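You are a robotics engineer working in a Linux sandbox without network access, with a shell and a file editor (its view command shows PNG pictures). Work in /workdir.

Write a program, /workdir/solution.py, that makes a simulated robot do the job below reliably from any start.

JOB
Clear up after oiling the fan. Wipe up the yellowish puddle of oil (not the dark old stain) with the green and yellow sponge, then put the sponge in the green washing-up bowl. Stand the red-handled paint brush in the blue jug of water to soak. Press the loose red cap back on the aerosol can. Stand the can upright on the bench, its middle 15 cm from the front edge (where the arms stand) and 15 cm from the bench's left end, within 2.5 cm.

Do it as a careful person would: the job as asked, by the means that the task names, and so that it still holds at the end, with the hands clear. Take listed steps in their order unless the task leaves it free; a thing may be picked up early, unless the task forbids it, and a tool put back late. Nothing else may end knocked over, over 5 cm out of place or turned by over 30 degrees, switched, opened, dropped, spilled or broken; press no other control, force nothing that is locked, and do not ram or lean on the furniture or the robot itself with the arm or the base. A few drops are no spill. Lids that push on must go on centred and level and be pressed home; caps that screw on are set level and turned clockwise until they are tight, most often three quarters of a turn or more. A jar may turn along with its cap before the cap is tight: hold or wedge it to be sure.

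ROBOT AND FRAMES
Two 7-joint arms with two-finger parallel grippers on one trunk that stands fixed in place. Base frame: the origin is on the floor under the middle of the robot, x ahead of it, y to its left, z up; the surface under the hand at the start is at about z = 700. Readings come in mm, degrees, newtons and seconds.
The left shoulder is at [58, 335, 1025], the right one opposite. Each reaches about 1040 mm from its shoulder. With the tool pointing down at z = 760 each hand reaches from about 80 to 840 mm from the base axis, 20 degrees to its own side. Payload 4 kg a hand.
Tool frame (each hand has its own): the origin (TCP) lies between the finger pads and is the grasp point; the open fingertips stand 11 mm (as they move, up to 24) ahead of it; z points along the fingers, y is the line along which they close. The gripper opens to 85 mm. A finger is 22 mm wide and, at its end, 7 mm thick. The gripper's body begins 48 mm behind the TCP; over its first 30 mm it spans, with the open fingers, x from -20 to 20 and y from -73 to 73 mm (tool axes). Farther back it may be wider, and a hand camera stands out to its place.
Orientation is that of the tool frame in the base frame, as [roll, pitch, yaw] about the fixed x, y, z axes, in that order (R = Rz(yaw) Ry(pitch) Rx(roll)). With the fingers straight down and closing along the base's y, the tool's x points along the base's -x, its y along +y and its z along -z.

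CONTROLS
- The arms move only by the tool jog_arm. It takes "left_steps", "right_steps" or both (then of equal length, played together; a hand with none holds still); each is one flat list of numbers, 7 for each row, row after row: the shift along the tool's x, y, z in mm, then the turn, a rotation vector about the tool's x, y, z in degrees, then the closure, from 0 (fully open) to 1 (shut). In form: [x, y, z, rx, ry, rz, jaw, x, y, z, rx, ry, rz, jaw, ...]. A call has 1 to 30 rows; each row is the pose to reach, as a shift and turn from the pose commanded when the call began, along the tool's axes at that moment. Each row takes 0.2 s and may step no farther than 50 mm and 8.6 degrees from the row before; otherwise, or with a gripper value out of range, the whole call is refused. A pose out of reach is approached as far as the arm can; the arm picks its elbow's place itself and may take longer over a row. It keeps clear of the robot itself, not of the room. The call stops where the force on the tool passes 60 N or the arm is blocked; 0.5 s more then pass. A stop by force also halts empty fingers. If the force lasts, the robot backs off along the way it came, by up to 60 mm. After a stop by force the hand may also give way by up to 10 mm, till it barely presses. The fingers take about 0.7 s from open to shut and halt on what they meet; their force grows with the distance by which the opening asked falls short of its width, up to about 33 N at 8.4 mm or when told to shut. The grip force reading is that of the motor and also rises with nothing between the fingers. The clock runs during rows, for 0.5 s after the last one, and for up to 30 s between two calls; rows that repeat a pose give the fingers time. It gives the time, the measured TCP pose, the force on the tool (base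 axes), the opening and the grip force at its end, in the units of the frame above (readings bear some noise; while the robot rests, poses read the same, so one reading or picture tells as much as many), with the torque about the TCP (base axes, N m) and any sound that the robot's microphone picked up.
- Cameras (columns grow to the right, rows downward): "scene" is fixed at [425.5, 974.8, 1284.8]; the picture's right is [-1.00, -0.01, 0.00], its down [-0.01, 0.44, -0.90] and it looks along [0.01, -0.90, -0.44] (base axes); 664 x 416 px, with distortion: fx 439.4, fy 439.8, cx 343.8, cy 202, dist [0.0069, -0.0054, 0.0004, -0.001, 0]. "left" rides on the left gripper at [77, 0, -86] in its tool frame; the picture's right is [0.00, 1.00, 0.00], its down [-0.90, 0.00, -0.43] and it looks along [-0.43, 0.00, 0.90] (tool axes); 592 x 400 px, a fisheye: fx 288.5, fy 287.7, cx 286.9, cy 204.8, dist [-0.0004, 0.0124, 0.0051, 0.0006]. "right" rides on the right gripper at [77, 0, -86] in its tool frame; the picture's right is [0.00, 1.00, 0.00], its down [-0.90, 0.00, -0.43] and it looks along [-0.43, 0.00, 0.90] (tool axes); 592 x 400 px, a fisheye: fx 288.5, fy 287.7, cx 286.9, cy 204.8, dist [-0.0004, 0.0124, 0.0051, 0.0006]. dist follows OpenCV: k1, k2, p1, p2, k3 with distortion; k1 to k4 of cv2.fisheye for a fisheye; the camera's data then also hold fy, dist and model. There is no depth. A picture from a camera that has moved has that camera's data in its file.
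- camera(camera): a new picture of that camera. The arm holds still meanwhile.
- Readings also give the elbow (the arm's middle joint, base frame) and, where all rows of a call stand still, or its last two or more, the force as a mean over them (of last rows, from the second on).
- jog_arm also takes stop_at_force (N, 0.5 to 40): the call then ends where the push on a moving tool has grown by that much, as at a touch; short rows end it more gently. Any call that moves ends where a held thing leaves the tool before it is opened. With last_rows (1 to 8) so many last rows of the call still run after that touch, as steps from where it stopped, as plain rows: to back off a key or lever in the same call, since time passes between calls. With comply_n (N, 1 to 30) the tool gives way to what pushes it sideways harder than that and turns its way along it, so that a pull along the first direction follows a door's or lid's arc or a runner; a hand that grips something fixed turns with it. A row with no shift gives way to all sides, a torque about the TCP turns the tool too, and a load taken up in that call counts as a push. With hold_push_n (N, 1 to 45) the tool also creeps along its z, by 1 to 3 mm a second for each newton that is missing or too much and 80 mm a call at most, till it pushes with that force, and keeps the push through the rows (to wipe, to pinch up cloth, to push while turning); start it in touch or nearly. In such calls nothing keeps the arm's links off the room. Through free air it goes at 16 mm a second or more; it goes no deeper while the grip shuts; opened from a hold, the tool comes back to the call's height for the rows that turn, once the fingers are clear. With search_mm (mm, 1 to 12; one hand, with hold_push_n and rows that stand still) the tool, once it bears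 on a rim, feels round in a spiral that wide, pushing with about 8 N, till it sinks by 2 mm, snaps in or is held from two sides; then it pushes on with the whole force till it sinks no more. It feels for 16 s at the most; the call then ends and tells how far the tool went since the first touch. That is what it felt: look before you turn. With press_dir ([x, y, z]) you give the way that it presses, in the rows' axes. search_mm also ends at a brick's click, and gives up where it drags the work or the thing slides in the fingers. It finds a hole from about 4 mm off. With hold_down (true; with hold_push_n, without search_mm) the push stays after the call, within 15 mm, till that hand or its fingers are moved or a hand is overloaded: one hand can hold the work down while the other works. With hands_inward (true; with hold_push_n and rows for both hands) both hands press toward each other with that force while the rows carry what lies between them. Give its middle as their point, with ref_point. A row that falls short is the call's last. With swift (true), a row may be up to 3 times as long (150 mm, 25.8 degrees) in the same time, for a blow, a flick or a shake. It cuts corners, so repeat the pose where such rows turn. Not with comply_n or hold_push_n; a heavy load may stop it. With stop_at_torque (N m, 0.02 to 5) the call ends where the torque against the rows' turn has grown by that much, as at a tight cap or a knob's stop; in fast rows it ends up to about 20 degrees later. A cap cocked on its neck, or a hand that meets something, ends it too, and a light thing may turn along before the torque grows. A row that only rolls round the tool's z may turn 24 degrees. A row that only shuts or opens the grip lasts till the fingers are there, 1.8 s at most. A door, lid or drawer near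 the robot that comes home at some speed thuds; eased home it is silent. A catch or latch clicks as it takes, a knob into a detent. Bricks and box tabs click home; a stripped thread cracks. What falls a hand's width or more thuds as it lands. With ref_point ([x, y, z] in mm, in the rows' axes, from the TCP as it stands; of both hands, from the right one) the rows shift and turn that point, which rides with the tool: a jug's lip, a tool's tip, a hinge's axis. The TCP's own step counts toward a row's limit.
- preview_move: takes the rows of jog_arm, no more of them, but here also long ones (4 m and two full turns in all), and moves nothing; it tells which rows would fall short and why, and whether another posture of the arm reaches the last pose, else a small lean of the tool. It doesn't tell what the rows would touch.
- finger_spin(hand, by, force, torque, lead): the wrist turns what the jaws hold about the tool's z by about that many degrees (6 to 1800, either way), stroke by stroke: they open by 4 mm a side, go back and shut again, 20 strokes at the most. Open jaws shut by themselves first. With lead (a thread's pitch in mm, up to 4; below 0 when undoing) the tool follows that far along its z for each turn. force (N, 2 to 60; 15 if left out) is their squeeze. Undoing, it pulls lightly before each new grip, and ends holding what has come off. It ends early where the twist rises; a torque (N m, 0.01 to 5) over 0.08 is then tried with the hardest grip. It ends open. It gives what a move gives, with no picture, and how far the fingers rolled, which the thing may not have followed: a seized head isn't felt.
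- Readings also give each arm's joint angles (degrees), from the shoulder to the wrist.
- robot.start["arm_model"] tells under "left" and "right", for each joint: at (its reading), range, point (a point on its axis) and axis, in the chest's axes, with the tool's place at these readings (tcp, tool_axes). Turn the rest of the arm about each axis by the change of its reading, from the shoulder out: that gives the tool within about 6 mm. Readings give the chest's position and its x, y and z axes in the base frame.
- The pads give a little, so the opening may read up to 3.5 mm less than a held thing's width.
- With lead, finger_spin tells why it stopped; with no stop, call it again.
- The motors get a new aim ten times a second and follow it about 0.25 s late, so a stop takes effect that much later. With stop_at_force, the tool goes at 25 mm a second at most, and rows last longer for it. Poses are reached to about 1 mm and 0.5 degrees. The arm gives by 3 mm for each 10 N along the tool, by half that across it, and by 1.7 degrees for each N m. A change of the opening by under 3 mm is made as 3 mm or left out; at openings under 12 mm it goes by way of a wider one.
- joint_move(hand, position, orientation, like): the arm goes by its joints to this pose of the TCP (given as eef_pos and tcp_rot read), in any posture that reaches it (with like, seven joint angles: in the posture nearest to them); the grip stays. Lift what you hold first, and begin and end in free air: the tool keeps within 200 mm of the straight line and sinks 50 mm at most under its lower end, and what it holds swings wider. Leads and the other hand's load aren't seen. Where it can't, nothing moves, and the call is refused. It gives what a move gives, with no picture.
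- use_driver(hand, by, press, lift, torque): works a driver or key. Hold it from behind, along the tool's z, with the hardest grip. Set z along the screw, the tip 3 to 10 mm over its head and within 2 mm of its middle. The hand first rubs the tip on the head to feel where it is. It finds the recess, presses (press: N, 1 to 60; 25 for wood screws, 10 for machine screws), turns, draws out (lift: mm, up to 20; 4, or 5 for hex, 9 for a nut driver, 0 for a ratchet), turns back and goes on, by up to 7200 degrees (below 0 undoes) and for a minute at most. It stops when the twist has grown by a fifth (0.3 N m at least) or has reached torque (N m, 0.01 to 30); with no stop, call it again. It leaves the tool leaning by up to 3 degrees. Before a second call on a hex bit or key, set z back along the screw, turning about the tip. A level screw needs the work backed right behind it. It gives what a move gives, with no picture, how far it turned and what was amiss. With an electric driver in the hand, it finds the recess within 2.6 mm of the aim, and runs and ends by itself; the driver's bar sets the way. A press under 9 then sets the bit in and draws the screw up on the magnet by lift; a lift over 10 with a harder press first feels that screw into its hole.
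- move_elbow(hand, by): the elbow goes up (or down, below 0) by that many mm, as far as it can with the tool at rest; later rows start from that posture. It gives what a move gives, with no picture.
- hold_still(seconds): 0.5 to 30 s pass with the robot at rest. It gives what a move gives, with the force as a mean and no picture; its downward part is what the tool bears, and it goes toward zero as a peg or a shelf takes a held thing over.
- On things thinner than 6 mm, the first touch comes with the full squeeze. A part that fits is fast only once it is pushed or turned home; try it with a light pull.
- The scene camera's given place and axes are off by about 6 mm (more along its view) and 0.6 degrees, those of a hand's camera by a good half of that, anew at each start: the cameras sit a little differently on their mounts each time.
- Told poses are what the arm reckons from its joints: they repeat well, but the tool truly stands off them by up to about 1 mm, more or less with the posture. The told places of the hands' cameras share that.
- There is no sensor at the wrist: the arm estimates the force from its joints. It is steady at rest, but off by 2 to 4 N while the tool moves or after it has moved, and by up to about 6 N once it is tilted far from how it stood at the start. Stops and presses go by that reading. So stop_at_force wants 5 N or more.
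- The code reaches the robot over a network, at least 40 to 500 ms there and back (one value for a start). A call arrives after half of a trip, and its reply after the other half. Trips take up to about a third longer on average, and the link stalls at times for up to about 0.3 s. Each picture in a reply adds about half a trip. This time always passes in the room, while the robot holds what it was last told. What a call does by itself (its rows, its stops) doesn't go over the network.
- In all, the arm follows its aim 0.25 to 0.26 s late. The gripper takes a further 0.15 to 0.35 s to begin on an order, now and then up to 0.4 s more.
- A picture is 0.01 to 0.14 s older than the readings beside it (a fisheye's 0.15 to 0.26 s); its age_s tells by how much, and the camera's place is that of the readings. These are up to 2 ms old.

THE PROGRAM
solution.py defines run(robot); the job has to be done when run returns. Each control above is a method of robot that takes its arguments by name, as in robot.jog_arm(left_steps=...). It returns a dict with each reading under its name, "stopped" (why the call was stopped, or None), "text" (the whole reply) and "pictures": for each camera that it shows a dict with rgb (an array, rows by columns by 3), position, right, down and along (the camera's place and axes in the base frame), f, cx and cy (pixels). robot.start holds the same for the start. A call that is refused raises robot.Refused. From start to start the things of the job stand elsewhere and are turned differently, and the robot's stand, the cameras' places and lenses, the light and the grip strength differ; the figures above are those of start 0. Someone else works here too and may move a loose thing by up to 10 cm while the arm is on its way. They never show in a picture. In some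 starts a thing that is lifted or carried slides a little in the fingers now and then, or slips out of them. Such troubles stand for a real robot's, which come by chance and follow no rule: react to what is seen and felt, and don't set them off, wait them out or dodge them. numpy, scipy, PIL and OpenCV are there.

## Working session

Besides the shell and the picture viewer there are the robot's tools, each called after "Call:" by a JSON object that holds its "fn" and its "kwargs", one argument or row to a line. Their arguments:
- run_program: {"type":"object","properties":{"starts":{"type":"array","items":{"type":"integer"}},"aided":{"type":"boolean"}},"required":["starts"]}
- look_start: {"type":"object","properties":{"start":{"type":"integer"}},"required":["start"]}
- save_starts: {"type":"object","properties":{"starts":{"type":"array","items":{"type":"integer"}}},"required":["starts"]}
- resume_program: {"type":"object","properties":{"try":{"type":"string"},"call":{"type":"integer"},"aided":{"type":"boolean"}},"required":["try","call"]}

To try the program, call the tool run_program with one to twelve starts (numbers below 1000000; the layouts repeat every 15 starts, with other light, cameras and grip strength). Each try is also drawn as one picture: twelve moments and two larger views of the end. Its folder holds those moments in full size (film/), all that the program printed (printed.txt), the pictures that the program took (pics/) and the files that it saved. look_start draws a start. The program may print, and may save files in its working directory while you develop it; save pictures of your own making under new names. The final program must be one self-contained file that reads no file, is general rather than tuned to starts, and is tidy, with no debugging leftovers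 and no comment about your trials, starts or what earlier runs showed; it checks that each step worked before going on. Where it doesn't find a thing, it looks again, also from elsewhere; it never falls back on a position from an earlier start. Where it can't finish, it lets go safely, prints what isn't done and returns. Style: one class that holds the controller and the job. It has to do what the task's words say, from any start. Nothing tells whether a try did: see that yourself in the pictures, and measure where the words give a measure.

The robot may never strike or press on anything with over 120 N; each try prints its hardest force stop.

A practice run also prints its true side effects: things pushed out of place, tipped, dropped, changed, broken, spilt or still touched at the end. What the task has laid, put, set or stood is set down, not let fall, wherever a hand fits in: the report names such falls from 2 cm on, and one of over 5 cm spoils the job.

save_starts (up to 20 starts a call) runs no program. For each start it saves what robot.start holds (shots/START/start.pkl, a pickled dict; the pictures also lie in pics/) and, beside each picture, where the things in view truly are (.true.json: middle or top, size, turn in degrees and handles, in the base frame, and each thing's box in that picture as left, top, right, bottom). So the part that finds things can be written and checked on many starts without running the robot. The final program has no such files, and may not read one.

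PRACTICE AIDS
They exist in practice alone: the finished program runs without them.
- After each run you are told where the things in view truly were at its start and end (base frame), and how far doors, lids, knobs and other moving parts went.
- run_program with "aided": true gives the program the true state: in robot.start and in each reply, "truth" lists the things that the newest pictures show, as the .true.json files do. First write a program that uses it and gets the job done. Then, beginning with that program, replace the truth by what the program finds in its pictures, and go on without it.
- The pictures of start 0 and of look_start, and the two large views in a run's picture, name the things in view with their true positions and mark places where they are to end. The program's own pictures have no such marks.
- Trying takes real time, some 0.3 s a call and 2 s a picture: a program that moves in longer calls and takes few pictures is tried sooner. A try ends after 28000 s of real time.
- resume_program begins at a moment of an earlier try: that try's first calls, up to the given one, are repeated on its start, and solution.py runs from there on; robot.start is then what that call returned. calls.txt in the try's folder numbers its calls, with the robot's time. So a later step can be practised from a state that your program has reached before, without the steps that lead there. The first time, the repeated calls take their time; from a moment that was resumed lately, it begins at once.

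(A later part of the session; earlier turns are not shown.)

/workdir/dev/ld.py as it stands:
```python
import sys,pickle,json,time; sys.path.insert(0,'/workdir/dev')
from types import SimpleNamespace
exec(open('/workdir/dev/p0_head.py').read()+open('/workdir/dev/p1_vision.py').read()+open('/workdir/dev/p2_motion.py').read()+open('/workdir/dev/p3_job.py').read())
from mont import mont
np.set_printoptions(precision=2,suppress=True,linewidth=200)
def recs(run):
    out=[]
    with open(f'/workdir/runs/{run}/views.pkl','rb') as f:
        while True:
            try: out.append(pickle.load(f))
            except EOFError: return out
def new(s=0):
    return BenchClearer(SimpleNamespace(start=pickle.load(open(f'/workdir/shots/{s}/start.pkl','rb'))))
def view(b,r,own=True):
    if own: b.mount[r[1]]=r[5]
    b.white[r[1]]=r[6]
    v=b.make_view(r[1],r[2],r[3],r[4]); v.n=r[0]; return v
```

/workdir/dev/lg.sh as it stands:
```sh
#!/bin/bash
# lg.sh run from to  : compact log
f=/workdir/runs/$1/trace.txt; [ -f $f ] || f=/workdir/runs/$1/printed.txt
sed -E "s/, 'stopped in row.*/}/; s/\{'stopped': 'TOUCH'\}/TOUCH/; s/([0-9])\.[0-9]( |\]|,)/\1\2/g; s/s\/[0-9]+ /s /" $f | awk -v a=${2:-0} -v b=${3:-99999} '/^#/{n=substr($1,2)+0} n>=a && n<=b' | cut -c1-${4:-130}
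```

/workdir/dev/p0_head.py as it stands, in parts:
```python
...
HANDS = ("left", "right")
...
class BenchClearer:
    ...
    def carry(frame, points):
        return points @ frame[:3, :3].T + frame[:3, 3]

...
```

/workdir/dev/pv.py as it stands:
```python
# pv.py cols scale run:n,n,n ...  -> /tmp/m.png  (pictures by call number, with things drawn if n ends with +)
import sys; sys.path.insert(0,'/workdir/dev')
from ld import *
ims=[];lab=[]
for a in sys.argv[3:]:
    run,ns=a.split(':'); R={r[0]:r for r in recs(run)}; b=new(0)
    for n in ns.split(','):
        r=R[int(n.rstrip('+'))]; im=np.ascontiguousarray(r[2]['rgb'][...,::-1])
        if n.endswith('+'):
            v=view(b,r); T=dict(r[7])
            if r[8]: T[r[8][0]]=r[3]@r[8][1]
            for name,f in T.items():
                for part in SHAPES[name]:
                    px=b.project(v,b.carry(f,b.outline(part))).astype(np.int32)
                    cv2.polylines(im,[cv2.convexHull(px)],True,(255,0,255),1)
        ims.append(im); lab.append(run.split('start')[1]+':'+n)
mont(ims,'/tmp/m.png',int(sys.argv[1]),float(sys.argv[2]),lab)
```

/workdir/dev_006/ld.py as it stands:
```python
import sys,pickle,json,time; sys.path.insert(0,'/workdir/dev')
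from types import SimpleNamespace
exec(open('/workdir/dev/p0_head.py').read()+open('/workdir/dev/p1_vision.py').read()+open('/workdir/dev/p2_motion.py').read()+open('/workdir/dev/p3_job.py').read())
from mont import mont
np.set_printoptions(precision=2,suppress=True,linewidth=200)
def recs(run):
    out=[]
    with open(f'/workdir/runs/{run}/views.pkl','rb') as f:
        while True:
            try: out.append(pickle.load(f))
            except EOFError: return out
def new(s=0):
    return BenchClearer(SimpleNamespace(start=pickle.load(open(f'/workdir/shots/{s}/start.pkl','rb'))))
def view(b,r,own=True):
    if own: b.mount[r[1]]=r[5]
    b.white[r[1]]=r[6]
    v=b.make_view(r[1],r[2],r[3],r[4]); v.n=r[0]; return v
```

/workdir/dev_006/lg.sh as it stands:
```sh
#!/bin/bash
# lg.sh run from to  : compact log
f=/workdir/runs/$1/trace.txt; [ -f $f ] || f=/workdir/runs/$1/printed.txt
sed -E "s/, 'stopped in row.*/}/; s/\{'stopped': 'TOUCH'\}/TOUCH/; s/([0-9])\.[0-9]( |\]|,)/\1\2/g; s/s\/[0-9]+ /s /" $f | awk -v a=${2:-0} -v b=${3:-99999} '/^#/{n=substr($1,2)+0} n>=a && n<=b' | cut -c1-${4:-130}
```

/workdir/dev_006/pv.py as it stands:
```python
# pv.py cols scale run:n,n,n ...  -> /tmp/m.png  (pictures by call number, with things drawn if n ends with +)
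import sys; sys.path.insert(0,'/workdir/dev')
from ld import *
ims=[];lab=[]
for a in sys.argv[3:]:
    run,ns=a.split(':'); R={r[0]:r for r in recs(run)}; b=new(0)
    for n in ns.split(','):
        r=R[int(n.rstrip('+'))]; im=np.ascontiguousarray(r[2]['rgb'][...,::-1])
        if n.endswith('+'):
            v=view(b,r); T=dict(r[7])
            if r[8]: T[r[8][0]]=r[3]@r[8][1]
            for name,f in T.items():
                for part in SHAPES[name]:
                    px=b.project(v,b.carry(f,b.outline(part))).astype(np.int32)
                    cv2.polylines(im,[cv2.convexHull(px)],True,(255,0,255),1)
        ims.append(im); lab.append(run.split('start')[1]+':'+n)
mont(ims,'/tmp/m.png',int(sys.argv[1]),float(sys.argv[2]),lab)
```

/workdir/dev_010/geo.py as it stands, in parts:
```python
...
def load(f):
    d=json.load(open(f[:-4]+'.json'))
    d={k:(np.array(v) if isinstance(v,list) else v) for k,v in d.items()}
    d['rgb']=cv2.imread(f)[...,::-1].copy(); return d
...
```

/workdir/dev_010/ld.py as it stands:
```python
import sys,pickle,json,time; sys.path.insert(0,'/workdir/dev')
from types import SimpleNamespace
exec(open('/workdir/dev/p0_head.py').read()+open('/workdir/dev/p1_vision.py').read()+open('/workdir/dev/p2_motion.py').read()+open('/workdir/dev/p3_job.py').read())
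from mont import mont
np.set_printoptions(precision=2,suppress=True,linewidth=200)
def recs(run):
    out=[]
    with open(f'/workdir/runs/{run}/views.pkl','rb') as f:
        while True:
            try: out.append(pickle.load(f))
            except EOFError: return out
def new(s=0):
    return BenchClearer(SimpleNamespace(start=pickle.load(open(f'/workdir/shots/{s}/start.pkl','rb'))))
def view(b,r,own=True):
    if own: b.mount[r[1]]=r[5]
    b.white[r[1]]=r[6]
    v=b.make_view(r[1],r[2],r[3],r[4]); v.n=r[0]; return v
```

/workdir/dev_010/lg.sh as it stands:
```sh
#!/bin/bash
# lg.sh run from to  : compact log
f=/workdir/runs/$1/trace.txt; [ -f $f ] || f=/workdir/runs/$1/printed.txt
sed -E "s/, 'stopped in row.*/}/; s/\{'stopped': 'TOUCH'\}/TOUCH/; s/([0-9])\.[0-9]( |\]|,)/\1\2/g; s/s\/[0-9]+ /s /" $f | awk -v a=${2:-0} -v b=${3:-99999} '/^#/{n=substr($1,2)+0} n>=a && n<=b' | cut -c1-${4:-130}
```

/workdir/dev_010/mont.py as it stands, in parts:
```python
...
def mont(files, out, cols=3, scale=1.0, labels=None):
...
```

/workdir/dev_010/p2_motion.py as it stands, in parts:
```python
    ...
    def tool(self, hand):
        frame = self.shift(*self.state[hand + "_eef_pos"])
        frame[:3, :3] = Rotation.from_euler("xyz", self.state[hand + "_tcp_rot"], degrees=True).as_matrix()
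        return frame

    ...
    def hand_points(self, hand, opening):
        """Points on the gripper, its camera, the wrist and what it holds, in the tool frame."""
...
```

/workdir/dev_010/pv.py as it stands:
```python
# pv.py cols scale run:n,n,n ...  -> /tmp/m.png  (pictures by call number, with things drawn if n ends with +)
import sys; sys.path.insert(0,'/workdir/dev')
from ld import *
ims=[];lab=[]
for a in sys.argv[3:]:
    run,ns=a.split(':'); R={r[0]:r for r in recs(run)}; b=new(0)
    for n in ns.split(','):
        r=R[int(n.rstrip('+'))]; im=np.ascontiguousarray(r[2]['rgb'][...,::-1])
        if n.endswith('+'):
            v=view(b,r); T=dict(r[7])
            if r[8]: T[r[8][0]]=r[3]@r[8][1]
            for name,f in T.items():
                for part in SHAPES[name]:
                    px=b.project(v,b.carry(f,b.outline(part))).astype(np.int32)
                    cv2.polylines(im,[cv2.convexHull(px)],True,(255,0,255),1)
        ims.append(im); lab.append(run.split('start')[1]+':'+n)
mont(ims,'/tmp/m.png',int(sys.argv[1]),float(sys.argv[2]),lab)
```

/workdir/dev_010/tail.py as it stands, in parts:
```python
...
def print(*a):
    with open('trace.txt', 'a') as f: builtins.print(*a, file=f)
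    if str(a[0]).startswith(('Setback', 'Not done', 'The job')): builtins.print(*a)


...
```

Call:
{"fn": "run_program", "kwargs": {
  "starts": [77,75,76,78,79,80,81,82,83,84,85,87]
}}

```text
start 77: the program ran to its end; ended at 320 s after 179 calls; force stops 0; side effects: none; picture: runs/011_start77/film.png
truly, at the start (base frame, mm): sponge middle [574.0, -256.0, 716.0]; washing up bowl middle [753.0, 234.0, 775.0], turned -167.0 degrees; paint brush middle [679.0, -153.0, 708.0], turned 173.0 degrees; measuring jug middle [381.0, -378.0, 772.0], turned 161.0 degrees; penetrating oil can middle [410.0, -80.0, 781.0], turned -19.0 degrees; clear left end of the bench top [475.0, 130.0, 700.0], turned -90.0 degrees; lid middle [540.0, -20.0, 723.0], turned -90.0 degrees
truly, at the end (base frame, mm): sponge middle [737.0, 203.0, 720.0]; washing up bowl middle [753.0, 234.0, 775.0], turned -167.0 degrees; paint brush middle [403.0, -402.0, 800.0], turned 112.0 degrees; measuring jug middle [381.0, -378.0, 772.0], turned 161.0 degrees; penetrating oil can middle [370.0, 251.0, 781.0], turned -19.0 degrees; clear left end of the bench top [475.0, 130.0, 700.0], turned -90.0 degrees; lid middle [370.0, 251.0, 853.0], turned -81.0 degrees; fourth rim clip of the small front guard middle [697.0, -423.0, 779.0], turned to 70.0 degrees (shut 0.0, open 70.0); fifth rim clip of the small front guard middle [705.0, -654.0, 779.0], turned to 70.0 degrees (shut 0.0, open 70.0); black sling bag middle [581.0, -696.0, 722.0]
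truly, parts that move: fourth rim clip of the small front guard turns from 0 (shut) to 70 (open) degrees: 70 at the start, 70 to 70 on the way, 70 at the end; fifth rim clip of the small front guard turns from 0 (shut) to 70 (open) degrees: 70 at the start, 70 to 70 on the way, 70 at the end; third rim clip of the small front guard turns from 0 (shut) to 70 (open) degrees: 70 at the start, 70 to 70 on the way, 70 at the end
The job is done.

start 75: the program ran to its end; ended at 358 s after 209 calls; force stops 0; side effects: none; picture: runs/011_start75/film.png
truly, at the start (base frame, mm): sponge middle [726.0, -188.0, 716.0]; washing up bowl middle [666.0, 276.0, 775.0], turned -5.0 degrees; paint brush middle [561.0, -172.0, 708.0], turned 76.0 degrees; measuring jug middle [313.0, -190.0, 772.0], turned 163.0 degrees; penetrating oil can middle [441.0, -35.0, 781.0], turned -79.0 degrees; clear left end of the bench top [475.0, 180.0, 700.0], turned -90.0 degrees; fourth rim clip of the small front guard middle [697.0, -373.0, 779.0], turned to 70.0 degrees (shut 0.0, open 70.0); lid middle [540.0, 30.0, 723.0], turned -90.0 degrees
truly, at the end (base frame, mm): sponge middle [664.0, 251.0, 720.0]; washing up bowl middle [666.0, 276.0, 775.0], turned -5.0 degrees; paint brush middle [336.0, -212.0, 800.0], turned 115.0 degrees; measuring jug middle [313.0, -190.0, 772.0], turned 163.0 degrees; penetrating oil can middle [370.0, 298.0, 781.0], turned -79.0 degrees; clear left end of the bench top [475.0, 180.0, 700.0], turned -90.0 degrees; lid middle [370.0, 298.0, 853.0], turned -75.0 degrees; fifth rim clip of the small front guard middle [705.0, -604.0, 779.0], turned to 70.0 degrees (shut 0.0, open 70.0); black sling bag middle [581.0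, -646.0, 722.0]; fourth rim clip of the small front guard middle [697.0, -373.0, 779.0], turned to 70.0 degrees (shut 0.0, open 70.0)
truly, parts that move: fourth rim clip of the small front guard turns from 0 (shut) to 70 (open) degrees: 70 at the start, 70 to 70 on the way, 70 at the end; fifth rim clip of the small front guard turns from 0 (shut) to 70 (open) degrees: 70 at the start, 70 to 70 on the way, 70 at the end; third rim clip of the small front guard turns from 0 (shut) to 70 (open) degrees: 70 at the start, 70 to 70 on the way, 70 at the end
The job is done.

start 76: the program ran to its end; ended at 327 s after 192 calls; force stops 0; side effects: none; picture: runs/011_start76/film.png
truly, at the start (base frame, mm): sponge middle [747.0, -282.0, 716.0]; washing up bowl middle [871.0, 189.0, 775.0], turned 102.0 degrees; paint brush middle [648.0, -246.0, 708.0], turned -140.0 degrees; measuring jug middle [386.0, -356.0, 772.0], turned 25.0 degrees; penetrating oil can middle [489.0, -152.0, 781.0], turned 167.0 degrees; clear left end of the bench top [525.0, 80.0, 700.0], turned -90.0 degrees
truly, at the end (base frame, mm): sponge middle [826.0, 233.0, 720.0]; washing up bowl middle [871.0, 189.0, 775.0], turned 102.0 degrees; paint brush middle [377.0, -382.0, 801.0], turned 104.0 degrees; measuring jug middle [386.0, -356.0, 772.0], turned 25.0 degrees; penetrating oil can middle [419.0, 198.0, 781.0], turned 166.0 degrees; clear left end of the bench top [525.0, 80.0, 700.0], turned -90.0 degrees; lid middle [419.0, 198.0, 853.0], turned -101.0 degrees; fourth rim clip of the small front guard middle [747.0, -473.0, 779.0], turned to 70.0 degrees (shut 0.0, open 70.0); black sling bag middle [631.0, -746.0, 722.0]; fifth rim clip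 of the small front guard middle [755.0, -704.0, 779.0], turned to 70.0 degrees (shut 0.0, open 70.0)
truly, parts that move: fourth rim clip of the small front guard turns from 0 (shut) to 70 (open) degrees: 70 at the start, 70 to 70 on the way, 70 at the end; fifth rim clip of the small front guard turns from 0 (shut) to 70 (open) degrees: 70 at the start, 70 to 70 on the way, 70 at the end; third rim clip of the small front guard turns from 0 (shut) to 70 (open) degrees: 70 at the start, 70 to 70 on the way, 70 at the end
The job is done.

start 78: the program ran to its end; ended at 363 s after 192 calls; force stops 0; side effects: none; picture: runs/011_start78/film.png
truly, at the start (base frame, mm): sponge middle [859.0, -4.0, 716.0]; washing up bowl middle [778.0, 207.0, 775.0], turned 1.0 degrees; paint brush middle [691.0, -125.0, 708.0], turned 157.0 degrees; measuring jug middle [360.0, -498.0, 772.0], turned 77.0 degrees; penetrating oil can middle [430.0, -38.0, 781.0], turned -165.0 degrees; clear left end of the bench top [475.0, 180.0, 700.0], turned -90.0 degrees
truly, at the end (base frame, mm): washing up bowl middle [778.0, 207.0, 775.0], turned 1.0 degrees; paint brush middle [352.0, -535.0, 799.0], turned 72.0 degrees; measuring jug middle [360.0, -498.0, 772.0], turned 77.0 degrees; penetrating oil can middle [370.0, 297.0, 781.0], turned -165.0 degrees; clear left end of the bench top [475.0, 180.0, 700.0], turned -90.0 degrees; lid middle [370.0, 297.0, 853.0], turned -93.0 degrees; fifth rim clip of the small front guard middle [705.0, -604.0, 779.0], turned to 70.0 degrees (shut 0.0, open 70.0); black sling bag middle [581.0, -646.0, 722.0]; fourth rim clip of the small front guard middle [697.0, -373.0, 779.0], turned to 70.0 degrees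 (shut 0.0, open 70.0)
truly, parts that move: fifth rim clip of the small front guard turns from 0 (shut) to 70 (open) degrees: 70 at the start, 70 to 70 on the way, 70 at the end; fourth rim clip of the small front guard turns from 0 (shut) to 70 (open) degrees: 70 at the start, 70 to 70 on the way, 70 at the end; third rim clip of the small front guard turns from 0 (shut) to 70 (open) degrees: 70 at the start, 70 to 70 on the way, 70 at the end; spray bottle trigger turns from 0 (shut) to 20 (open) degrees: -0 at the start, -0 to -0 on the way, -0 at the end
The job is done.

start 79: the program ran to its end; ended at 305 s after 160 calls; force stops 0; side effects: none; picture: runs/011_start79/film.png
truly, at the start (base frame, mm): sponge middle [638.0, -92.0, 716.0]; washing up bowl middle [833.0, 305.0, 775.0], turned 9.0 degrees; paint brush middle [660.0, -180.0, 708.0], turned 5.0 degrees; measuring jug middle [522.0, -334.0, 772.0], turned -170.0 degrees; penetrating oil can middle [405.0, -55.0, 781.0], turned 131.0 degrees; clear left end of the bench top [525.0, 180.0, 700.0], turned -90.0 degrees; lid middle [590.0, 30.0, 723.0], turned -90.0 degrees
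truly, at the end (base frame, mm): sponge middle [829.0, 307.0, 720.0]; washing up bowl middle [833.0, 305.0, 775.0], turned 9.0 degrees; paint brush middle [546.0, -313.0, 801.0], turned -114.0 degrees; measuring jug middle [522.0, -334.0, 772.0], turned -170.0 degrees; penetrating oil can middle [420.0, 299.0, 781.0], turned 130.0 degrees; clear left end of the bench top [525.0, 180.0, 700.0], turned -90.0 degrees; lid middle [420.0, 299.0, 853.0], turned -99.0 degrees; black sling bag middle [631.0, -646.0, 722.0]; fifth rim clip of the small front guard middle [755.0, -604.0, 779.0], turned to 70.0 degrees (shut 0.0, open 70.0); fourth rim clip of the small front guard middle [747.0, -373.0, 779.0], turned to 70.0 degrees (shut 0.0, open 70.0)
truly, parts that move: fifth rim clip of the small front guard turns from 0 (shut) to 70 (open) degrees: 70 at the start, 70 to 70 on the way, 70 at the end; fourth rim clip of the small front guard turns from 0 (shut) to 70 (open) degrees: 70 at the start, 70 to 70 on the way, 70 at the end; third rim clip of the small front guard turns from 0 (shut) to 70 (open) degrees: 70 at the start, 70 to 70 on the way, 70 at the end; left leg of the lap table turns from 0 (shut) to 97 (open) degrees: -0 at the start, -0 to -0 on the way, -0 at the end; first rim clip of the small front guard turns from 0 (shut) to 70 (open) degrees: 70 at the start, 70 to 70 on the way, 70 at the end
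The job is done.

start 80: the program ran to its end; ended at 288 s after 169 calls; force stops 0; side effects: none; picture: runs/011_start80/film.png
truly, at the start (base frame, mm): sponge middle [612.0, -194.0, 716.0]; washing up bowl middle [863.0, 53.0, 775.0], turned 94.0 degrees; paint brush middle [660.0, -280.0, 708.0], turned 5.0 degrees; measuring jug middle [340.0, -377.0, 772.0], turned 105.0 degrees; penetrating oil can middle [450.0, -170.0, 781.0], turned -90.0 degrees; clear left end of the bench top [525.0, 80.0, 700.0], turned -90.0 degrees; lid middle [590.0, -70.0, 723.0], turned -90.0 degrees
truly, at the end (base frame, mm): washing up bowl middle [863.0, 53.0, 775.0], turned 94.0 degrees; paint brush middle [346.0, -371.0, 801.0], turned -96.0 degrees; measuring jug middle [340.0, -377.0, 772.0], turned 105.0 degrees; penetrating oil can middle [421.0, 199.0, 781.0], turned -90.0 degrees; clear left end of the bench top [525.0, 80.0, 700.0], turned -90.0 degrees; lid middle [421.0, 199.0, 853.0], turned -99.0 degrees; fourth rim clip of the small front guard middle [747.0, -473.0, 779.0], turned to 70.0 degrees (shut 0.0, open 70.0); black sling bag middle [631.0, -746.0, 722.0]; fifth rim clip of the small front guard middle [755.0, -704.0, 779.0], turned to 70.0 degrees (shut 0.0, open 70.0)
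truly, parts that move: fourth rim clip of the small front guard turns from 0 (shut) to 70 (open) degrees: 70 at the start, 70 to 70 on the way, 70 at the end; fifth rim clip of the small front guard turns from 0 (shut) to 70 (open) degrees: 70 at the start, 70 to 70 on the way, 70 at the end; third rim clip of the small front guard turns from 0 (shut) to 70 (open) degrees: 70 at the start, 70 to 70 on the way, 70 at the end
The job is done.

start 81: the program ran to its end; ended at 442 s after 210 calls; force stops 0; side effects: none; picture: runs/011_start81/film.png
truly, at the start (base frame, mm): sponge middle [830.0, -247.0, 716.0]; washing up bowl middle [728.0, 248.0, 775.0], turned -174.0 degrees; paint brush middle [672.0, -191.0, 708.0], turned -165.0 degrees; measuring jug middle [361.0, -380.0, 772.0], turned 123.0 degrees; penetrating oil can middle [301.0, -94.0, 781.0], turned -112.0 degrees; clear left end of the bench top [475.0, 130.0, 700.0], turned -90.0 degrees; lid middle [540.0, -20.0, 723.0], turned -90.0 degrees
truly, at the end (base frame, mm): sponge middle [729.0, 218.0, 720.0]; washing up bowl middle [728.0, 248.0, 775.0], turned -174.0 degrees; paint brush middle [365.0, -412.0, 801.0], turned 75.0 degrees; measuring jug middle [361.0, -380.0, 772.0], turned 123.0 degrees; penetrating oil can middle [369.0, 247.0, 781.0], turned -111.0 degrees; clear left end of the bench top [475.0, 130.0, 700.0], turned -90.0 degrees; lid middle [369.0, 247.0, 853.0], turned -171.0 degrees; fourth rim clip of the small front guard middle [697.0, -423.0, 779.0], turned to 70.0 degrees (shut 0.0, open 70.0); fifth rim clip of the small front guard middle [705.0, -654.0, 779.0], turned to 70.0 degrees (shut 0.0, open 70.0); black sling bag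 middle [581.0, -696.0, 722.0]
truly, parts that move: fourth rim clip of the small front guard turns from 0 (shut) to 70 (open) degrees: 70 at the start, 70 to 70 on the way, 70 at the end; fifth rim clip of the small front guard turns from 0 (shut) to 70 (open) degrees: 70 at the start, 70 to 70 on the way, 70 at the end; third rim clip of the small front guard turns from 0 (shut) to 70 (open) degrees: 70 at the start, 70 to 70 on the way, 70 at the end
The job is done.

start 82: the program ran to its end; ended at 325 s after 191 calls; force stops 0; side effects: none; picture: runs/011_start82/film.png
truly, at the start (base frame, mm): sponge middle [771.0, 49.0, 716.0]; washing up bowl middle [840.0, 309.0, 775.0], turned 94.0 degrees; paint brush middle [652.0, -80.0, 708.0], turned 170.0 degrees; measuring jug middle [432.0, -217.0, 772.0], turned 106.0 degrees; penetrating oil can middle [433.0, 162.0, 781.0], turned -172.0 degrees; clear left end of the bench top [475.0, 180.0, 700.0], turned -90.0 degrees
truly, at the end (base frame, mm): sponge middle [867.0, 336.0, 720.0]; washing up bowl middle [840.0, 309.0, 775.0], turned 94.0 degrees; paint brush middle [440.0, -211.0, 802.0], turned -103.0 degrees; measuring jug middle [432.0, -217.0, 772.0], turned 106.0 degrees; penetrating oil can middle [368.0, 301.0, 781.0], turned -172.0 degrees; clear left end of the bench top [475.0, 180.0, 700.0], turned -90.0 degrees; lid middle [368.0, 301.0, 853.0], turned -33.0 degrees; fifth rim clip of the small front guard middle [705.0, -604.0, 779.0], turned to 70.0 degrees (shut 0.0, open 70.0); black sling bag middle [581.0, -646.0, 722.0]; fourth rim clip of the small front guard middle [697.0, -373.0, 779.0], turned to 70.0 degrees (shut 0.0, open 70.0)
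truly, parts that move: fifth rim clip of the small front guard turns from 0 (shut) to 70 (open) degrees: 70 at the start, 70 to 70 on the way, 70 at the end; fourth rim clip of the small front guard turns from 0 (shut) to 70 (open) degrees: 70 at the start, 70 to 70 on the way, 70 at the end; third rim clip of the small front guard turns from 0 (shut) to 70 (open) degrees: 70 at the start, 70 to 70 on the way, 70 at the end
The job is done.

start 83: the program ran to its end; ended at 786 s after 551 calls; force stops 0; side effects: none; picture: runs/011_start83/film.png
truly, at the start (base frame, mm): sponge middle [899.0, 47.0, 716.0]; washing up bowl middle [859.0, 274.0, 775.0], turned 86.0 degrees; paint brush middle [574.0, -136.0, 708.0], turned 88.0 degrees; measuring jug middle [343.0, -323.0, 772.0], turned -110.0 degrees; penetrating oil can middle [353.0, -46.0, 781.0], turned 26.0 degrees; clear left end of the bench top [525.0, 180.0, 700.0], turned -90.0 degrees; lid middle [590.0, 30.0, 723.0], turned -90.0 degrees
truly, at the end (base frame, mm): washing up bowl middle [859.0, 274.0, 775.0], turned 86.0 degrees; paint brush middle [348.0, -329.0, 801.0], turned 88.0 degrees; measuring jug middle [343.0, -323.0, 772.0], turned -110.0 degrees; penetrating oil can middle [353.0, -49.0, 781.0], turned 26.0 degrees; clear left end of the bench top [525.0, 180.0, 700.0], turned -90.0 degrees; black sling bag middle [631.0, -646.0, 722.0]; fifth rim clip of the small front guard middle [755.0, -604.0, 779.0], turned to 70.0 degrees (shut 0.0, open 70.0); fourth rim clip of the small front guard middle [747.0, -373.0, 779.0], turned to 70.0 degrees (shut 0.0, open 70.0)
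truly, parts that move: fifth rim clip of the small front guard turns from 0 (shut) to 70 (open) degrees: 70 at the start, 70 to 70 on the way, 70 at the end; fourth rim clip of the small front guard turns from 0 (shut) to 70 (open) degrees: 70 at the start, 70 to 70 on the way, 70 at the end; third rim clip of the small front guard turns from 0 (shut) to 70 (open) degrees: 70 at the start, 70 to 70 on the way, 70 at the end; spray bottle trigger turns from 0 (shut) to 20 (open) degrees: -0 at the start, -0 to -0 on the way, -0 at the end
Setback: the cap slipped out of the left hand
Setback: the cap is out of reach
Setback: the cap doesn't find its seat
Setback: the cap doesn't find its seat
Setback: the can can't be carried by its cap
Setback: the can can't be carried by its cap
Setback: the can can't be carried by its cap
Setback: the can can't be carried by its cap
Not done: pressing the cap on the can; standing the can in its place

start 84: the program ran to its end; ended at 384 s after 189 calls; force stops 0; side effects: none; picture: runs/011_start84/film.png
truly, at the start (base frame, mm): sponge middle [922.0, -172.0, 716.0]; washing up bowl middle [785.0, 82.0, 775.0], turned -84.0 degrees; paint brush middle [501.0, -186.0, 708.0], turned 81.0 degrees; measuring jug middle [289.0, -357.0, 772.0], turned -88.0 degrees; penetrating oil can middle [287.0, -99.0, 781.0], turned 137.0 degrees; clear left end of the bench top [475.0, 130.0, 700.0], turned -90.0 degrees
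truly, at the end (base frame, mm): sponge middle [780.0, 87.0, 720.0]; washing up bowl middle [785.0, 82.0, 775.0], turned -84.0 degrees; paint brush middle [283.0, -362.0, 801.0], turned 82.0 degrees; measuring jug middle [288.0, -357.0, 772.0], turned -88.0 degrees; penetrating oil can middle [372.0, 253.0, 781.0], turned 138.0 degrees; clear left end of the bench top [475.0, 130.0, 700.0], turned -90.0 degrees; lid middle [372.0, 253.0, 853.0], turned -58.0 degrees; fourth rim clip of the small front guard middle [697.0, -423.0, 779.0], turned to 70.0 degrees (shut 0.0, open 70.0); fifth rim clip of the small front guard middle [705.0, -654.0, 779.0], turned to 70.0 degrees (shut 0.0, open 70.0); black sling bag middle [581.0, -696.0, 722.0]
truly, parts that move: fourth rim clip of the small front guard turns from 0 (shut) to 70 (open) degrees: 70 at the start, 70 to 70 on the way, 70 at the end; third rim clip of the small front guard turns from 0 (shut) to 70 (open) degrees: 70 at the start, 70 to 70 on the way, 70 at the end; fifth rim clip of the small front guard turns from 0 (shut) to 70 (open) degrees: 70 at the start, 70 to 70 on the way, 70 at the end; spray bottle trigger turns from 0 (shut) to 20 (open) degrees: -0 at the start, -0 to -0 on the way, -0 at the end
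The job is done.

start 85: the program ran to its end; ended at 354 s after 194 calls; force stops 0; side effects: none; picture: runs/011_start85/film.png
truly, at the start (base frame, mm): sponge middle [784.0, -280.0, 716.0]; washing up bowl middle [747.0, 237.0, 775.0], turned 2.0 degrees; paint brush middle [600.0, -178.0, 708.0], turned 122.0 degrees; measuring jug middle [356.0, -484.0, 772.0], turned 30.0 degrees; penetrating oil can middle [435.0, -107.0, 781.0], turned -51.0 degrees; clear left end of the bench top [475.0, 130.0, 700.0], turned -90.0 degrees; lid middle [540.0, -20.0, 723.0], turned -90.0 degrees
truly, at the end (base frame, mm): sponge middle [745.0, 258.0, 720.0]; washing up bowl middle [747.0, 237.0, 775.0], turned 2.0 degrees; paint brush middle [338.0, -511.0, 800.0], turned 77.0 degrees; measuring jug middle [356.0, -484.0, 772.0], turned 30.0 degrees; penetrating oil can middle [370.0, 253.0, 781.0], turned -51.0 degrees; clear left end of the bench top [475.0, 130.0, 700.0], turned -90.0 degrees; lid middle [370.0, 253.0, 853.0], turned -79.0 degrees; fourth rim clip of the small front guard middle [697.0, -423.0, 779.0], turned to 70.0 degrees (shut 0.0, open 70.0); fifth rim clip of the small front guard middle [705.0, -654.0, 779.0], turned to 70.0 degrees (shut 0.0, open 70.0); black sling bag middle [581.0, -696.0, 722.0]
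truly, parts that move: fourth rim clip of the small front guard turns from 0 (shut) to 70 (open) degrees: 70 at the start, 70 to 70 on the way, 70 at the end; fifth rim clip of the small front guard turns from 0 (shut) to 70 (open) degrees: 70 at the start, 70 to 70 on the way, 70 at the end; third rim clip of the small front guard turns from 0 (shut) to 70 (open) degrees: 70 at the start, 70 to 70 on the way, 70 at the end; second rim clip of the small front guard turns from 0 (shut) to 70 (open) degrees: 70 at the start, 70 to 70 on the way, 70 at the end
The job is done.

start 87: the program ran to its end; ended at 421 s after 189 calls; force stops 0; side effects: none; picture: runs/011_start87/film.png
truly, at the start (base frame, mm): sponge middle [671.0, -285.0, 716.0]; washing up bowl middle [821.0, 126.0, 775.0], turned -180.0 degrees; paint brush middle [679.0, -172.0, 708.0], turned 0.0 degrees; measuring jug middle [507.0, -355.0, 772.0], turned 21.0 degrees; penetrating oil can middle [349.0, -111.0, 781.0], turned 46.0 degrees; clear left end of the bench top [475.0, 130.0, 700.0], turned -90.0 degrees; lid middle [540.0, -20.0, 723.0], turned -90.0 degrees
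truly, at the end (base frame, mm): washing up bowl middle [821.0, 126.0, 775.0], turned -180.0 degrees; paint brush middle [507.0, -345.0, 801.0], turned -128.0 degrees; measuring jug middle [507.0, -355.0, 772.0], turned 21.0 degrees; penetrating oil can middle [370.0, 246.0, 781.0], turned 46.0 degrees; clear left end of the bench top [475.0, 130.0, 700.0], turned -90.0 degrees; lid middle [370.0, 246.0, 853.0], turned -138.0 degrees; fourth rim clip of the small front guard middle [697.0, -423.0, 779.0], turned to 70.0 degrees (shut 0.0, open 70.0); fifth rim clip of the small front guard middle [705.0, -654.0, 779.0], turned to 70.0 degrees (shut 0.0, open 70.0); black sling bag middle [581.0, -696.0, 722.0]
truly, parts that move: fourth rim clip of the small front guard turns from 0 (shut) to 70 (open) degrees: 70 at the start, 70 to 70 on the way, 70 at the end; fifth rim clip of the small front guard turns from 0 (shut) to 70 (open) degrees: 70 at the start, 70 to 70 on the way, 70 at the end; third rim clip of the small front guard turns from 0 (shut) to 70 (open) degrees: 70 at the start, 70 to 70 on the way, 70 at the end; first rim clip of the small front guard turns from 0 (shut) to 70 (open) degrees: 70 at the start, 70 to 70 on the way, 70 at the end; left leg of the lap table turns from 0 (shut) to 97 (open) degrees: -0 at the start, -0 to -0 on the way, -0 at the end
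The job is done.
```

```bash
cd /workdir; rm -rf dev_011; cp -r dev dev_011; awk '/> cap_can/{p=1} /> stand_can/{p=0} p' runs/011_start83/trace.txt | sed -E 's/q\[[-0-9 ]*\]//; s/s\/[0-9]+ /s /; s/([0-9])\.[0-9]( |\]|,)/\1\2/g' | grep -vE "^#[0-9]+ [0-9]+s|preview|relocate\(can|swing" | cut -c1-110 | head -70
```

```text
> cap_can()
> place_cap(left)
> pick(left,cap,FINE)
#145 look left 
#147 look left 
  = relocate(cap,v147) (588,29,700 7d) q0.86
  = pick(left,cap,FINE) True q0.86
> inspect(left,can)
Setback: the cap slipped out of the left hand
> withdraw()
> cap_can()
> place_cap(left)
> pick(left,cap,FINE)
#160 look left 
#163 look left 
#164 look left 
#167 look left 
  = spot(cap,[v163,v167]) (361,37,700 2d) q0.89
#170 look left 
#172 look left 
  = relocate(cap,v172) (367,36,700 2d) q0.89
#178 look left 
#180 look left 
  = relocate(cap,v180) (368,36,700 2d) q0.89
#186 look left 
#188 look left 
  = relocate(cap,v188) (368,36,700 2d) q0.88
#194 look left 
#196 look left 
  = relocate(cap,v196) (367,36,700 2d) q0.89
#202 look left 
#204 look left 
  = relocate(cap,v204) (367,36,700 2d) q0.89
#210 look left 
#212 look left 
  = relocate(cap,v212) (367,36,700 2d) q0.89
  = pick(left,cap,FINE) False q0.89
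> pick(left,cap,ROUGH)
#218 look left 
#220 look left 
  = relocate(cap,v220) (367,36,700 2d) q0.88
#226 look left 
#228 look left 
  = relocate(cap,v228) (367,36,700 2d) q0.89
#234 look left 
#236 look left 
  = relocate(cap,v236) (367,36,700 2d) q0.89
#242 look left 
#244 look left 
  = relocate(cap,v244) (367,36,700 2d) q0.89
#250 look left 
#252 look left 
  = relocate(cap,v252) (367,36,700 2d) q0.88
#258 look left 
#260 look left 
  = relocate(cap,v260) (368,36,700 2d) q0.89
  = pick(left,cap,ROUGH) False q0.89
> pick(right,cap,ROUGH)
#269 look right 
#271 look right 
  = relocate(cap,v271) (366,36,700 2d) q0.89
#277 look right 
#279 look right 
  = relocate(cap,v279) (366,36,700 2d) q0.89
#285 look right 
#287 look right 
  = relocate(cap,v287) (366,36,700 2d) q0.90
#293 look right 
#295 look right 
  = relocate(cap,v295) (366,37,700 2d) q0.89
```

View /workdir/runs/011_start83/film.png

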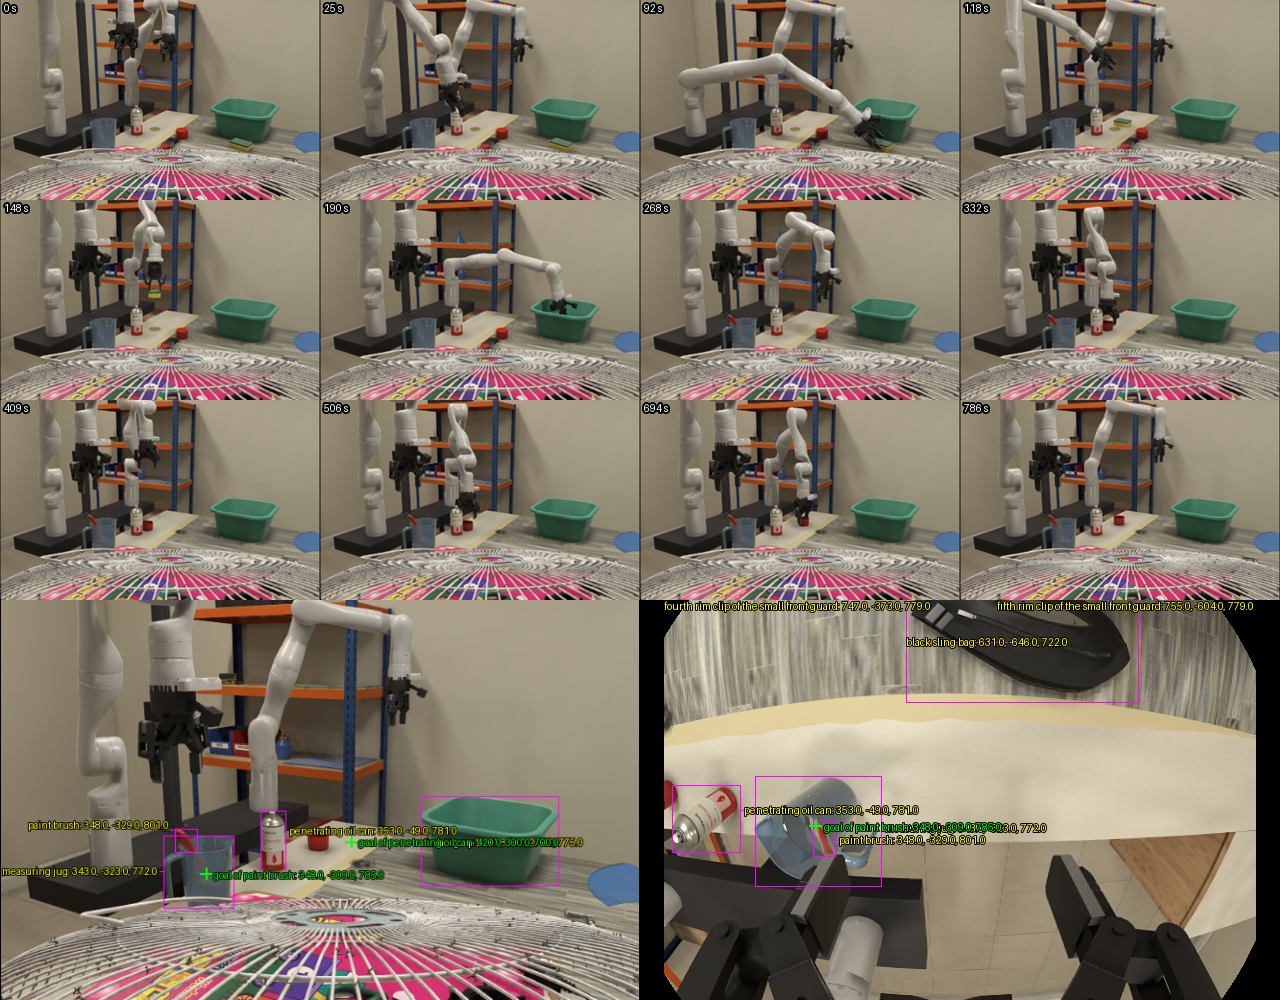

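```bash
cd /workdir; dev/lg.sh 011_start83 148 184 140 | sed -E 's/q\[[-0-9 ]*\]//'; grep -n "Setback" runs/011_start83/trace.txt | head; grep -E "= pick" runs/011_start83/trace.txt | tail -12; python3 dev/pv.py 3 0.75 011_start83:147+,163+,167+,170+,172+,271+
```

```text
#148 270s l [588 29 783 6 0 -0] F[-0 1 -0] o85 g0   
#149 273s l [588 29 732 6 -0 0] F[-0 0 1] o85 g0  [10] 
#150 275s l [588 29 733 6 -0 0] F[-0 0 3] o61 g9   
#151 276s l [588 29 743 6 -0 0] F[0 0 0] o61 g8   
#152 278s l [587 29 827 6 -0 0] F[-0 1 0] o61 g8   
  = pick(left,cap,FINE) True q0.86
> inspect(left,can)
#154 279s l [587 30 940 6 -0 0] F[-0 0 -0] o61 g8   
#156 283s l [480 -40 940 44 0 -0] F[-0 1 1] o54 g0   
#156 283s l [480 -40 940 44 0 -0] F[-0 1 1] o54 g0   
Setback: the cap slipped out of the left hand
> withdraw()
#157 285s l [480 -39 940 44 0 -0] F[-0 1 1] o85 g0   
#159 286s l [481 -39 949 44 0 -0] F[-1 0 0] o85 g0   
> cap_can()
> place_cap(left)
> pick(left,cap,FINE)
#160 look left 
#162 290s l [552 239 994 -30 -0 0] F[-1 0 0] o85 g0   
#163 look left 
#164 look left 
#166 293s l [519 133 976 -29 13 -7] F[0 1 0] o85 g0   
#167 look left 
  = spot(cap,[v163,v167]) (361,37,700 2d) q0.89
#169 299s l [360 37 910 76 -0 -0] F[-1 0 1] o85 g0   
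#170 look left 
  = relocate(can,v170) (352,-48,700 0d) q0.45
#171 301s l [361 36 816 76 0 0] F[-0 1 0] o85 g0   
#172 look left 
  = relocate(cap,v172) (367,36,700 2d) q0.89
#173 302s l [366 36 782 76 0 0] F[-0 0 2] o85 g0   
#174 305s l [366 35 745 76 -0 -0] F[-0 0 2] o85 g0  [10] TOUCH
#175 306s l [365 34 817 76 0 0] F[1 0 0] o85 g0   
#177 308s l [366 36 909 91 -0 0] F[0 1 0] o85 g0   
#178 look left 
  = relocate(can,v178) (354,-46,700 0d) q0.44
#179 310s l [366 36 815 92 -0 0] F[0 0 0] o85 g0   
#180 look left 
  = relocate(cap,v180) (368,36,700 2d) q0.89
#181 311s l [368 36 783 92 0 -0] F[0 0 1] o85 g0   
#182 314s l [368 35 745 91 0 -0] F[-1 0 2] o85 g0  [10] TOUCH
#183 315s l [368 36 816 91 -0 0] F[-1 2 -0] o85 g0   
179:Setback: the cap slipped out of the left hand
373:Setback: the cap is out of reach
582:Setback: the cap doesn't find its seat
620:Setback: the cap doesn't find its seat
634:Setback: the can can't be carried by its cap
639:Setback: the can can't be carried by its cap
643:Setback: the can can't be carried by its cap
647:Setback: the can can't be carried by its cap
  = pick(right,sponge,ROUGH) True q0.93
  = pick(left,sponge,FINE) True q0.74
  = pick(right,brush,FINE) True q0.70
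  = pick(left,cap,FINE) True q0.86
  = pick(left,cap,FINE) False q0.89
  = pick(left,cap,ROUGH) False q0.89
  = pick(right,cap,ROUGH) False q0.88
  = pick(left,cap,FINE) False q0.86
  = pick(left,cap,ROUGH) False q0.89
  = pick(right,cap,ROUGH) True q0.86
  = pick(left,cap,FINE) True q0.77
  = pick(left,cap,FINE) True q0.96
```

View /tmp/m.png

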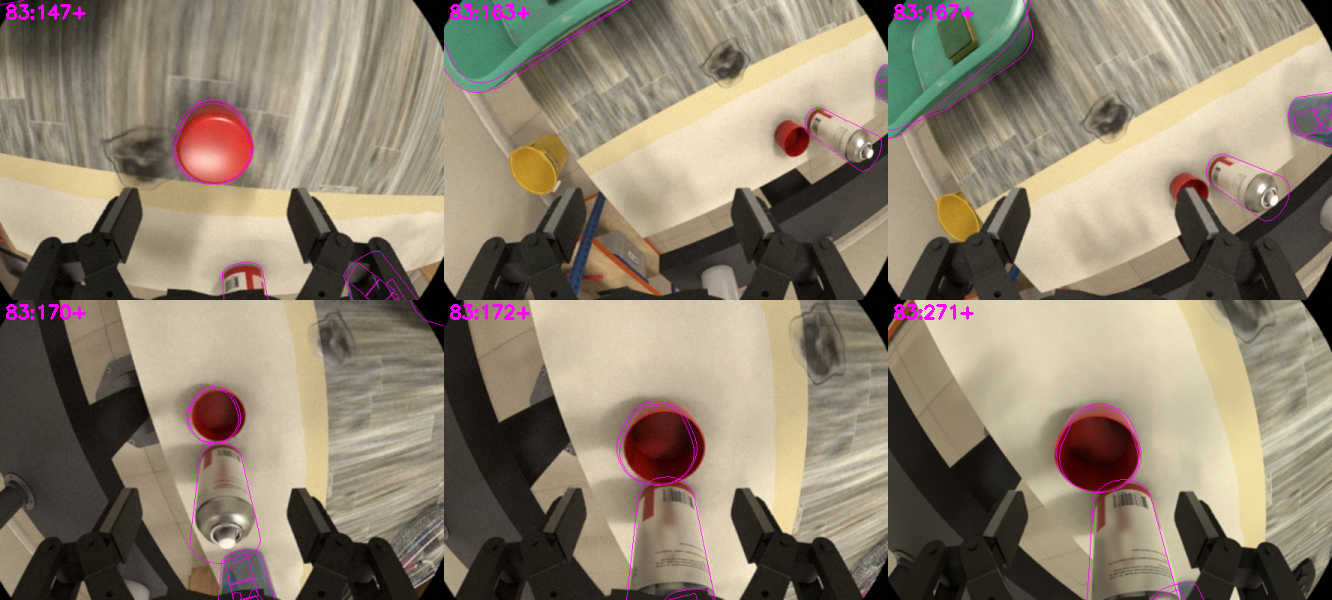

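```bash
cd /workdir; ls runs/011_start83/film; grep -E "TOUCH" runs/011_start83/trace.txt | awk 'NR>3' | sed -E 's/q\[[-0-9 ]*\]//; s/s\/[0-9]+ /s /' | cut -c1-75 | awk 'NR%2==0' | head -24; python3 - <<'E'
import cv2,glob,numpy as np
fs=sorted(glob.glob('/workdir/runs/011_start83/film/*'))
ims=[]
for f in (fs[7],fs[9],fs[10],fs[6]):
    im=cv2.imread(f); h,w=im.shape[:2]; ims.append(cv2.resize(im[int(h*.2):int(h*.75),int(w*.33):int(w*.63)],None,fx=1.7*664/w,fy=1.7*664/w,interpolation=cv2.INTER_CUBIC))
print(h,w); cv2.imwrite('/tmp/m.png',np.hstack(ims))
E
```

```text
00_0s.png
01_25s.png
02_92s.png
03_118s.png
04_148s.png
05_190s.png
06_268s.png
07_332s.png
08_409s.png
09_506s.png
10_694s.png
11_786s.png
#198 332s l [367.5 36.1 745.7 91.6 0.2 -0.5] F[-1.2 1.8 1.3] o85.1 g0.0  [1
#214 349s l [367.4 35.1 745.4 91.5 0.2 -0.8] F[-1.7 2.7 1.6] o85.1 g0.1  [1
#230 368s l [367.7 35.8 745.3 91.6 0.1 -0.7] F[-0.7 0.8 1.7] o85.1 g0.1  [1
#246 387s l [367.8 35.8 745.2 91.7 0.3 -0.7] F[-1.1 1.0 1.2] o85.1 g0.1  [1
#262 405s l [368.0 35.1 745.3 91.6 0.3 -0.7] F[0.8 2.1 2.2] o85.1 g0.1  [10
#281 437s r [366.3 37.4 746.0 61.6 -0.0 -0.1] F[0.8 -0.8 0.5] o85.1 g0.0  [
#297 455s r [366.9 37.7 745.9 61.6 -0.1 -0.2] F[0.4 1.8 0.7] o85.1 g0.1  [1
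#313 474s r [366.9 37.1 745.7 61.8 0.1 -0.3] F[0.6 -0.1 1.3] o85.1 g0.1  [1
#342 509s l [368.2 36.2 745.5 93.9 0.0 -0.5] F[-1.3 1.0 3.8] o85.1 g0.0  [1
#358 527s l [367.9 36.0 745.5 94.1 0.0 -0.6] F[-0.3 1.1 0.4] o85.1 g0.0  [1
#374 545s l [368.6 36.6 745.3 93.8 0.0 -0.6] F[-0.8 1.5 0.3] o85.1 g0.1  [1
#390 564s l [367.6 35.6 745.4 93.7 0.1 -0.7] F[-0.1 0.6 0.5] o85.1 g0.0  [1
#406 582s l [366.7 34.5 745.4 93.7 -0.2 -0.6] F[0.2 3.6 7.5] o85.1 g0.0  [1
#422 600s l [368.0 35.5 745.5 93.6 -0.1 -0.6] F[-0.3 1.1 2.2] o85.1 g0.2  [
#441 634s r [367.1 37.5 746.0 63.9 -0.0 0.0] F[-0.3 0.5 1.7] o85.1 g0.1  [1
#457 652s r [366.5 37.1 745.7 63.9 0.1 -0.2] F[0.6 -0.5 0.3] o85.1 g0.1  [1
#498 712s l [354.2 -49.7 894.5 90.2 -0.0 0.2] F[-0.3 1.0 1.0] o60.0 g16.2  
#528 752s l [354.8 -48.1 879.4 90.0 0.0 -0.0] F[0.7 0.7 1.5] o61.2 g7.1  [6
400 640
```

View /tmp/m.png

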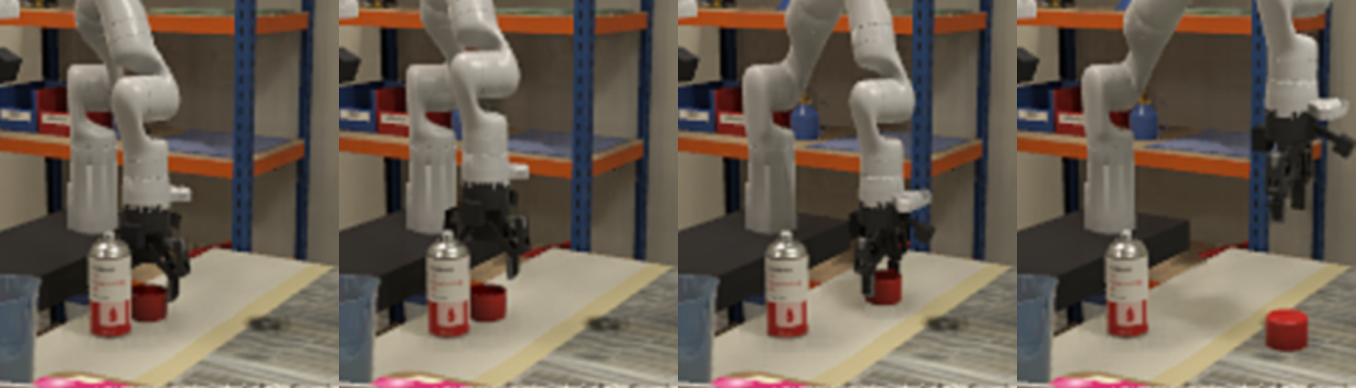

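```bash
cd /workdir; python3 - <<'E'
import sys; sys.path.insert(0,'/workdir/dev')
from ld import *
ims=[]
for n in (0,1,2,3,4,5,6,7,8,9,10,11,12,13,14):
    st=pickle.load(open(f'shots/{n}/start.pkl','rb')); b=new(n); p=st['pictures']['scene']
    A=np.array([p['right'],p['down'],p['along']])
    def pr(P):
        L=(P-p['position'])@A.T; return np.array([p['cx'],p['cy']])+p['f']*L[:,:2]/L[:,2:]
    for h in HANDS:
        T=b.tool(h); px=pr(b.carry(T,np.array([[0,0,-200.],[0,0,10]])))
        side=abs(((T[:3,3]-p['position'])/np.linalg.norm(T[:3,3]-p['position']))@T[:3,1])
        if px.min()>0 and side>0.8:
            m=px.mean(0); s=300/(np.linalg.norm(px[0]-px[1])*1.3); M=np.array([[s,0,165-m[0]*s],[0,s,165-m[1]*s]])
            im=cv2.warpAffine(np.ascontiguousarray(p['rgb'][...,::-1]),M,(330,330),flags=cv2.INTER_CUBIC)
            im=(255*(im/255.)**0.6).astype(np.uint8)
            for q in pr(b.carry(T,b.hand_points(h,85))): cv2.circle(im,tuple(np.int32(M@[*q,1])),1,(0,255,255),-1)
            ims.append((np.linalg.norm(px[0]-px[1]),im,f'{n}{h[0]}'))
ims.sort(key=lambda x:-x[0]); print(len(ims)); mont([i[1] for i in ims[:8]],'/tmp/m.png',4,1,[i[2] for i in ims[:8]])
E
grep -B12 "= pick(right,cap,ROUGH) True" runs/011_start83/trace.txt | sed -E 's/q\[[-0-9 ]*\]//; s/s\/[0-9]+ /s /' | cut -c1-100
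```

```text
3
#458 654s r [365.5 35.2 810.9 63.8 0.1 -0.0] F[-0.6 -0.4 -0.9] o85.1 g0.1   
#460 656s r [365.9 35.9 909.8 63.9 0.1 -0.0] F[-0.1 -0.2 -0.5] o85.1 g0.0   
#461 look right 
  = relocate(can,v461) (352,-50,700 0d) q0.43
#462 658s r [366.1 36.4 810.1 63.9 -0.2 0.2] F[0.2 0.3 1.0] o85.1 g0.1   
#463 look right 
  = relocate(cap,v463) (366,36,700 4d) q0.86
#464 659s r [365.7 36.4 777.1 63.9 0.0 -0.1] F[0.8 0.9 1.0] o85.1 g0.1   
#465 662s r [365.8 37.3 726.3 63.9 0.0 -0.4] F[-0.8 1.0 2.1] o85.1 g0.1  [10] 
#466 664s r [366.1 37.5 727.1 63.8 -0.2 -0.0] F[-1.2 -0.1 4.8] o61.9 g8.7   
#467 665s r [365.5 35.9 736.4 63.8 0.2 0.2] F[0.7 0.7 -0.1] o61.9 g8.9   
#468 666s r [366.6 37.0 821.3 63.8 0.1 0.2] F[-0.8 -0.4 0.0] o61.9 g8.8   
  = pick(right,cap,ROUGH) True q0.86
```

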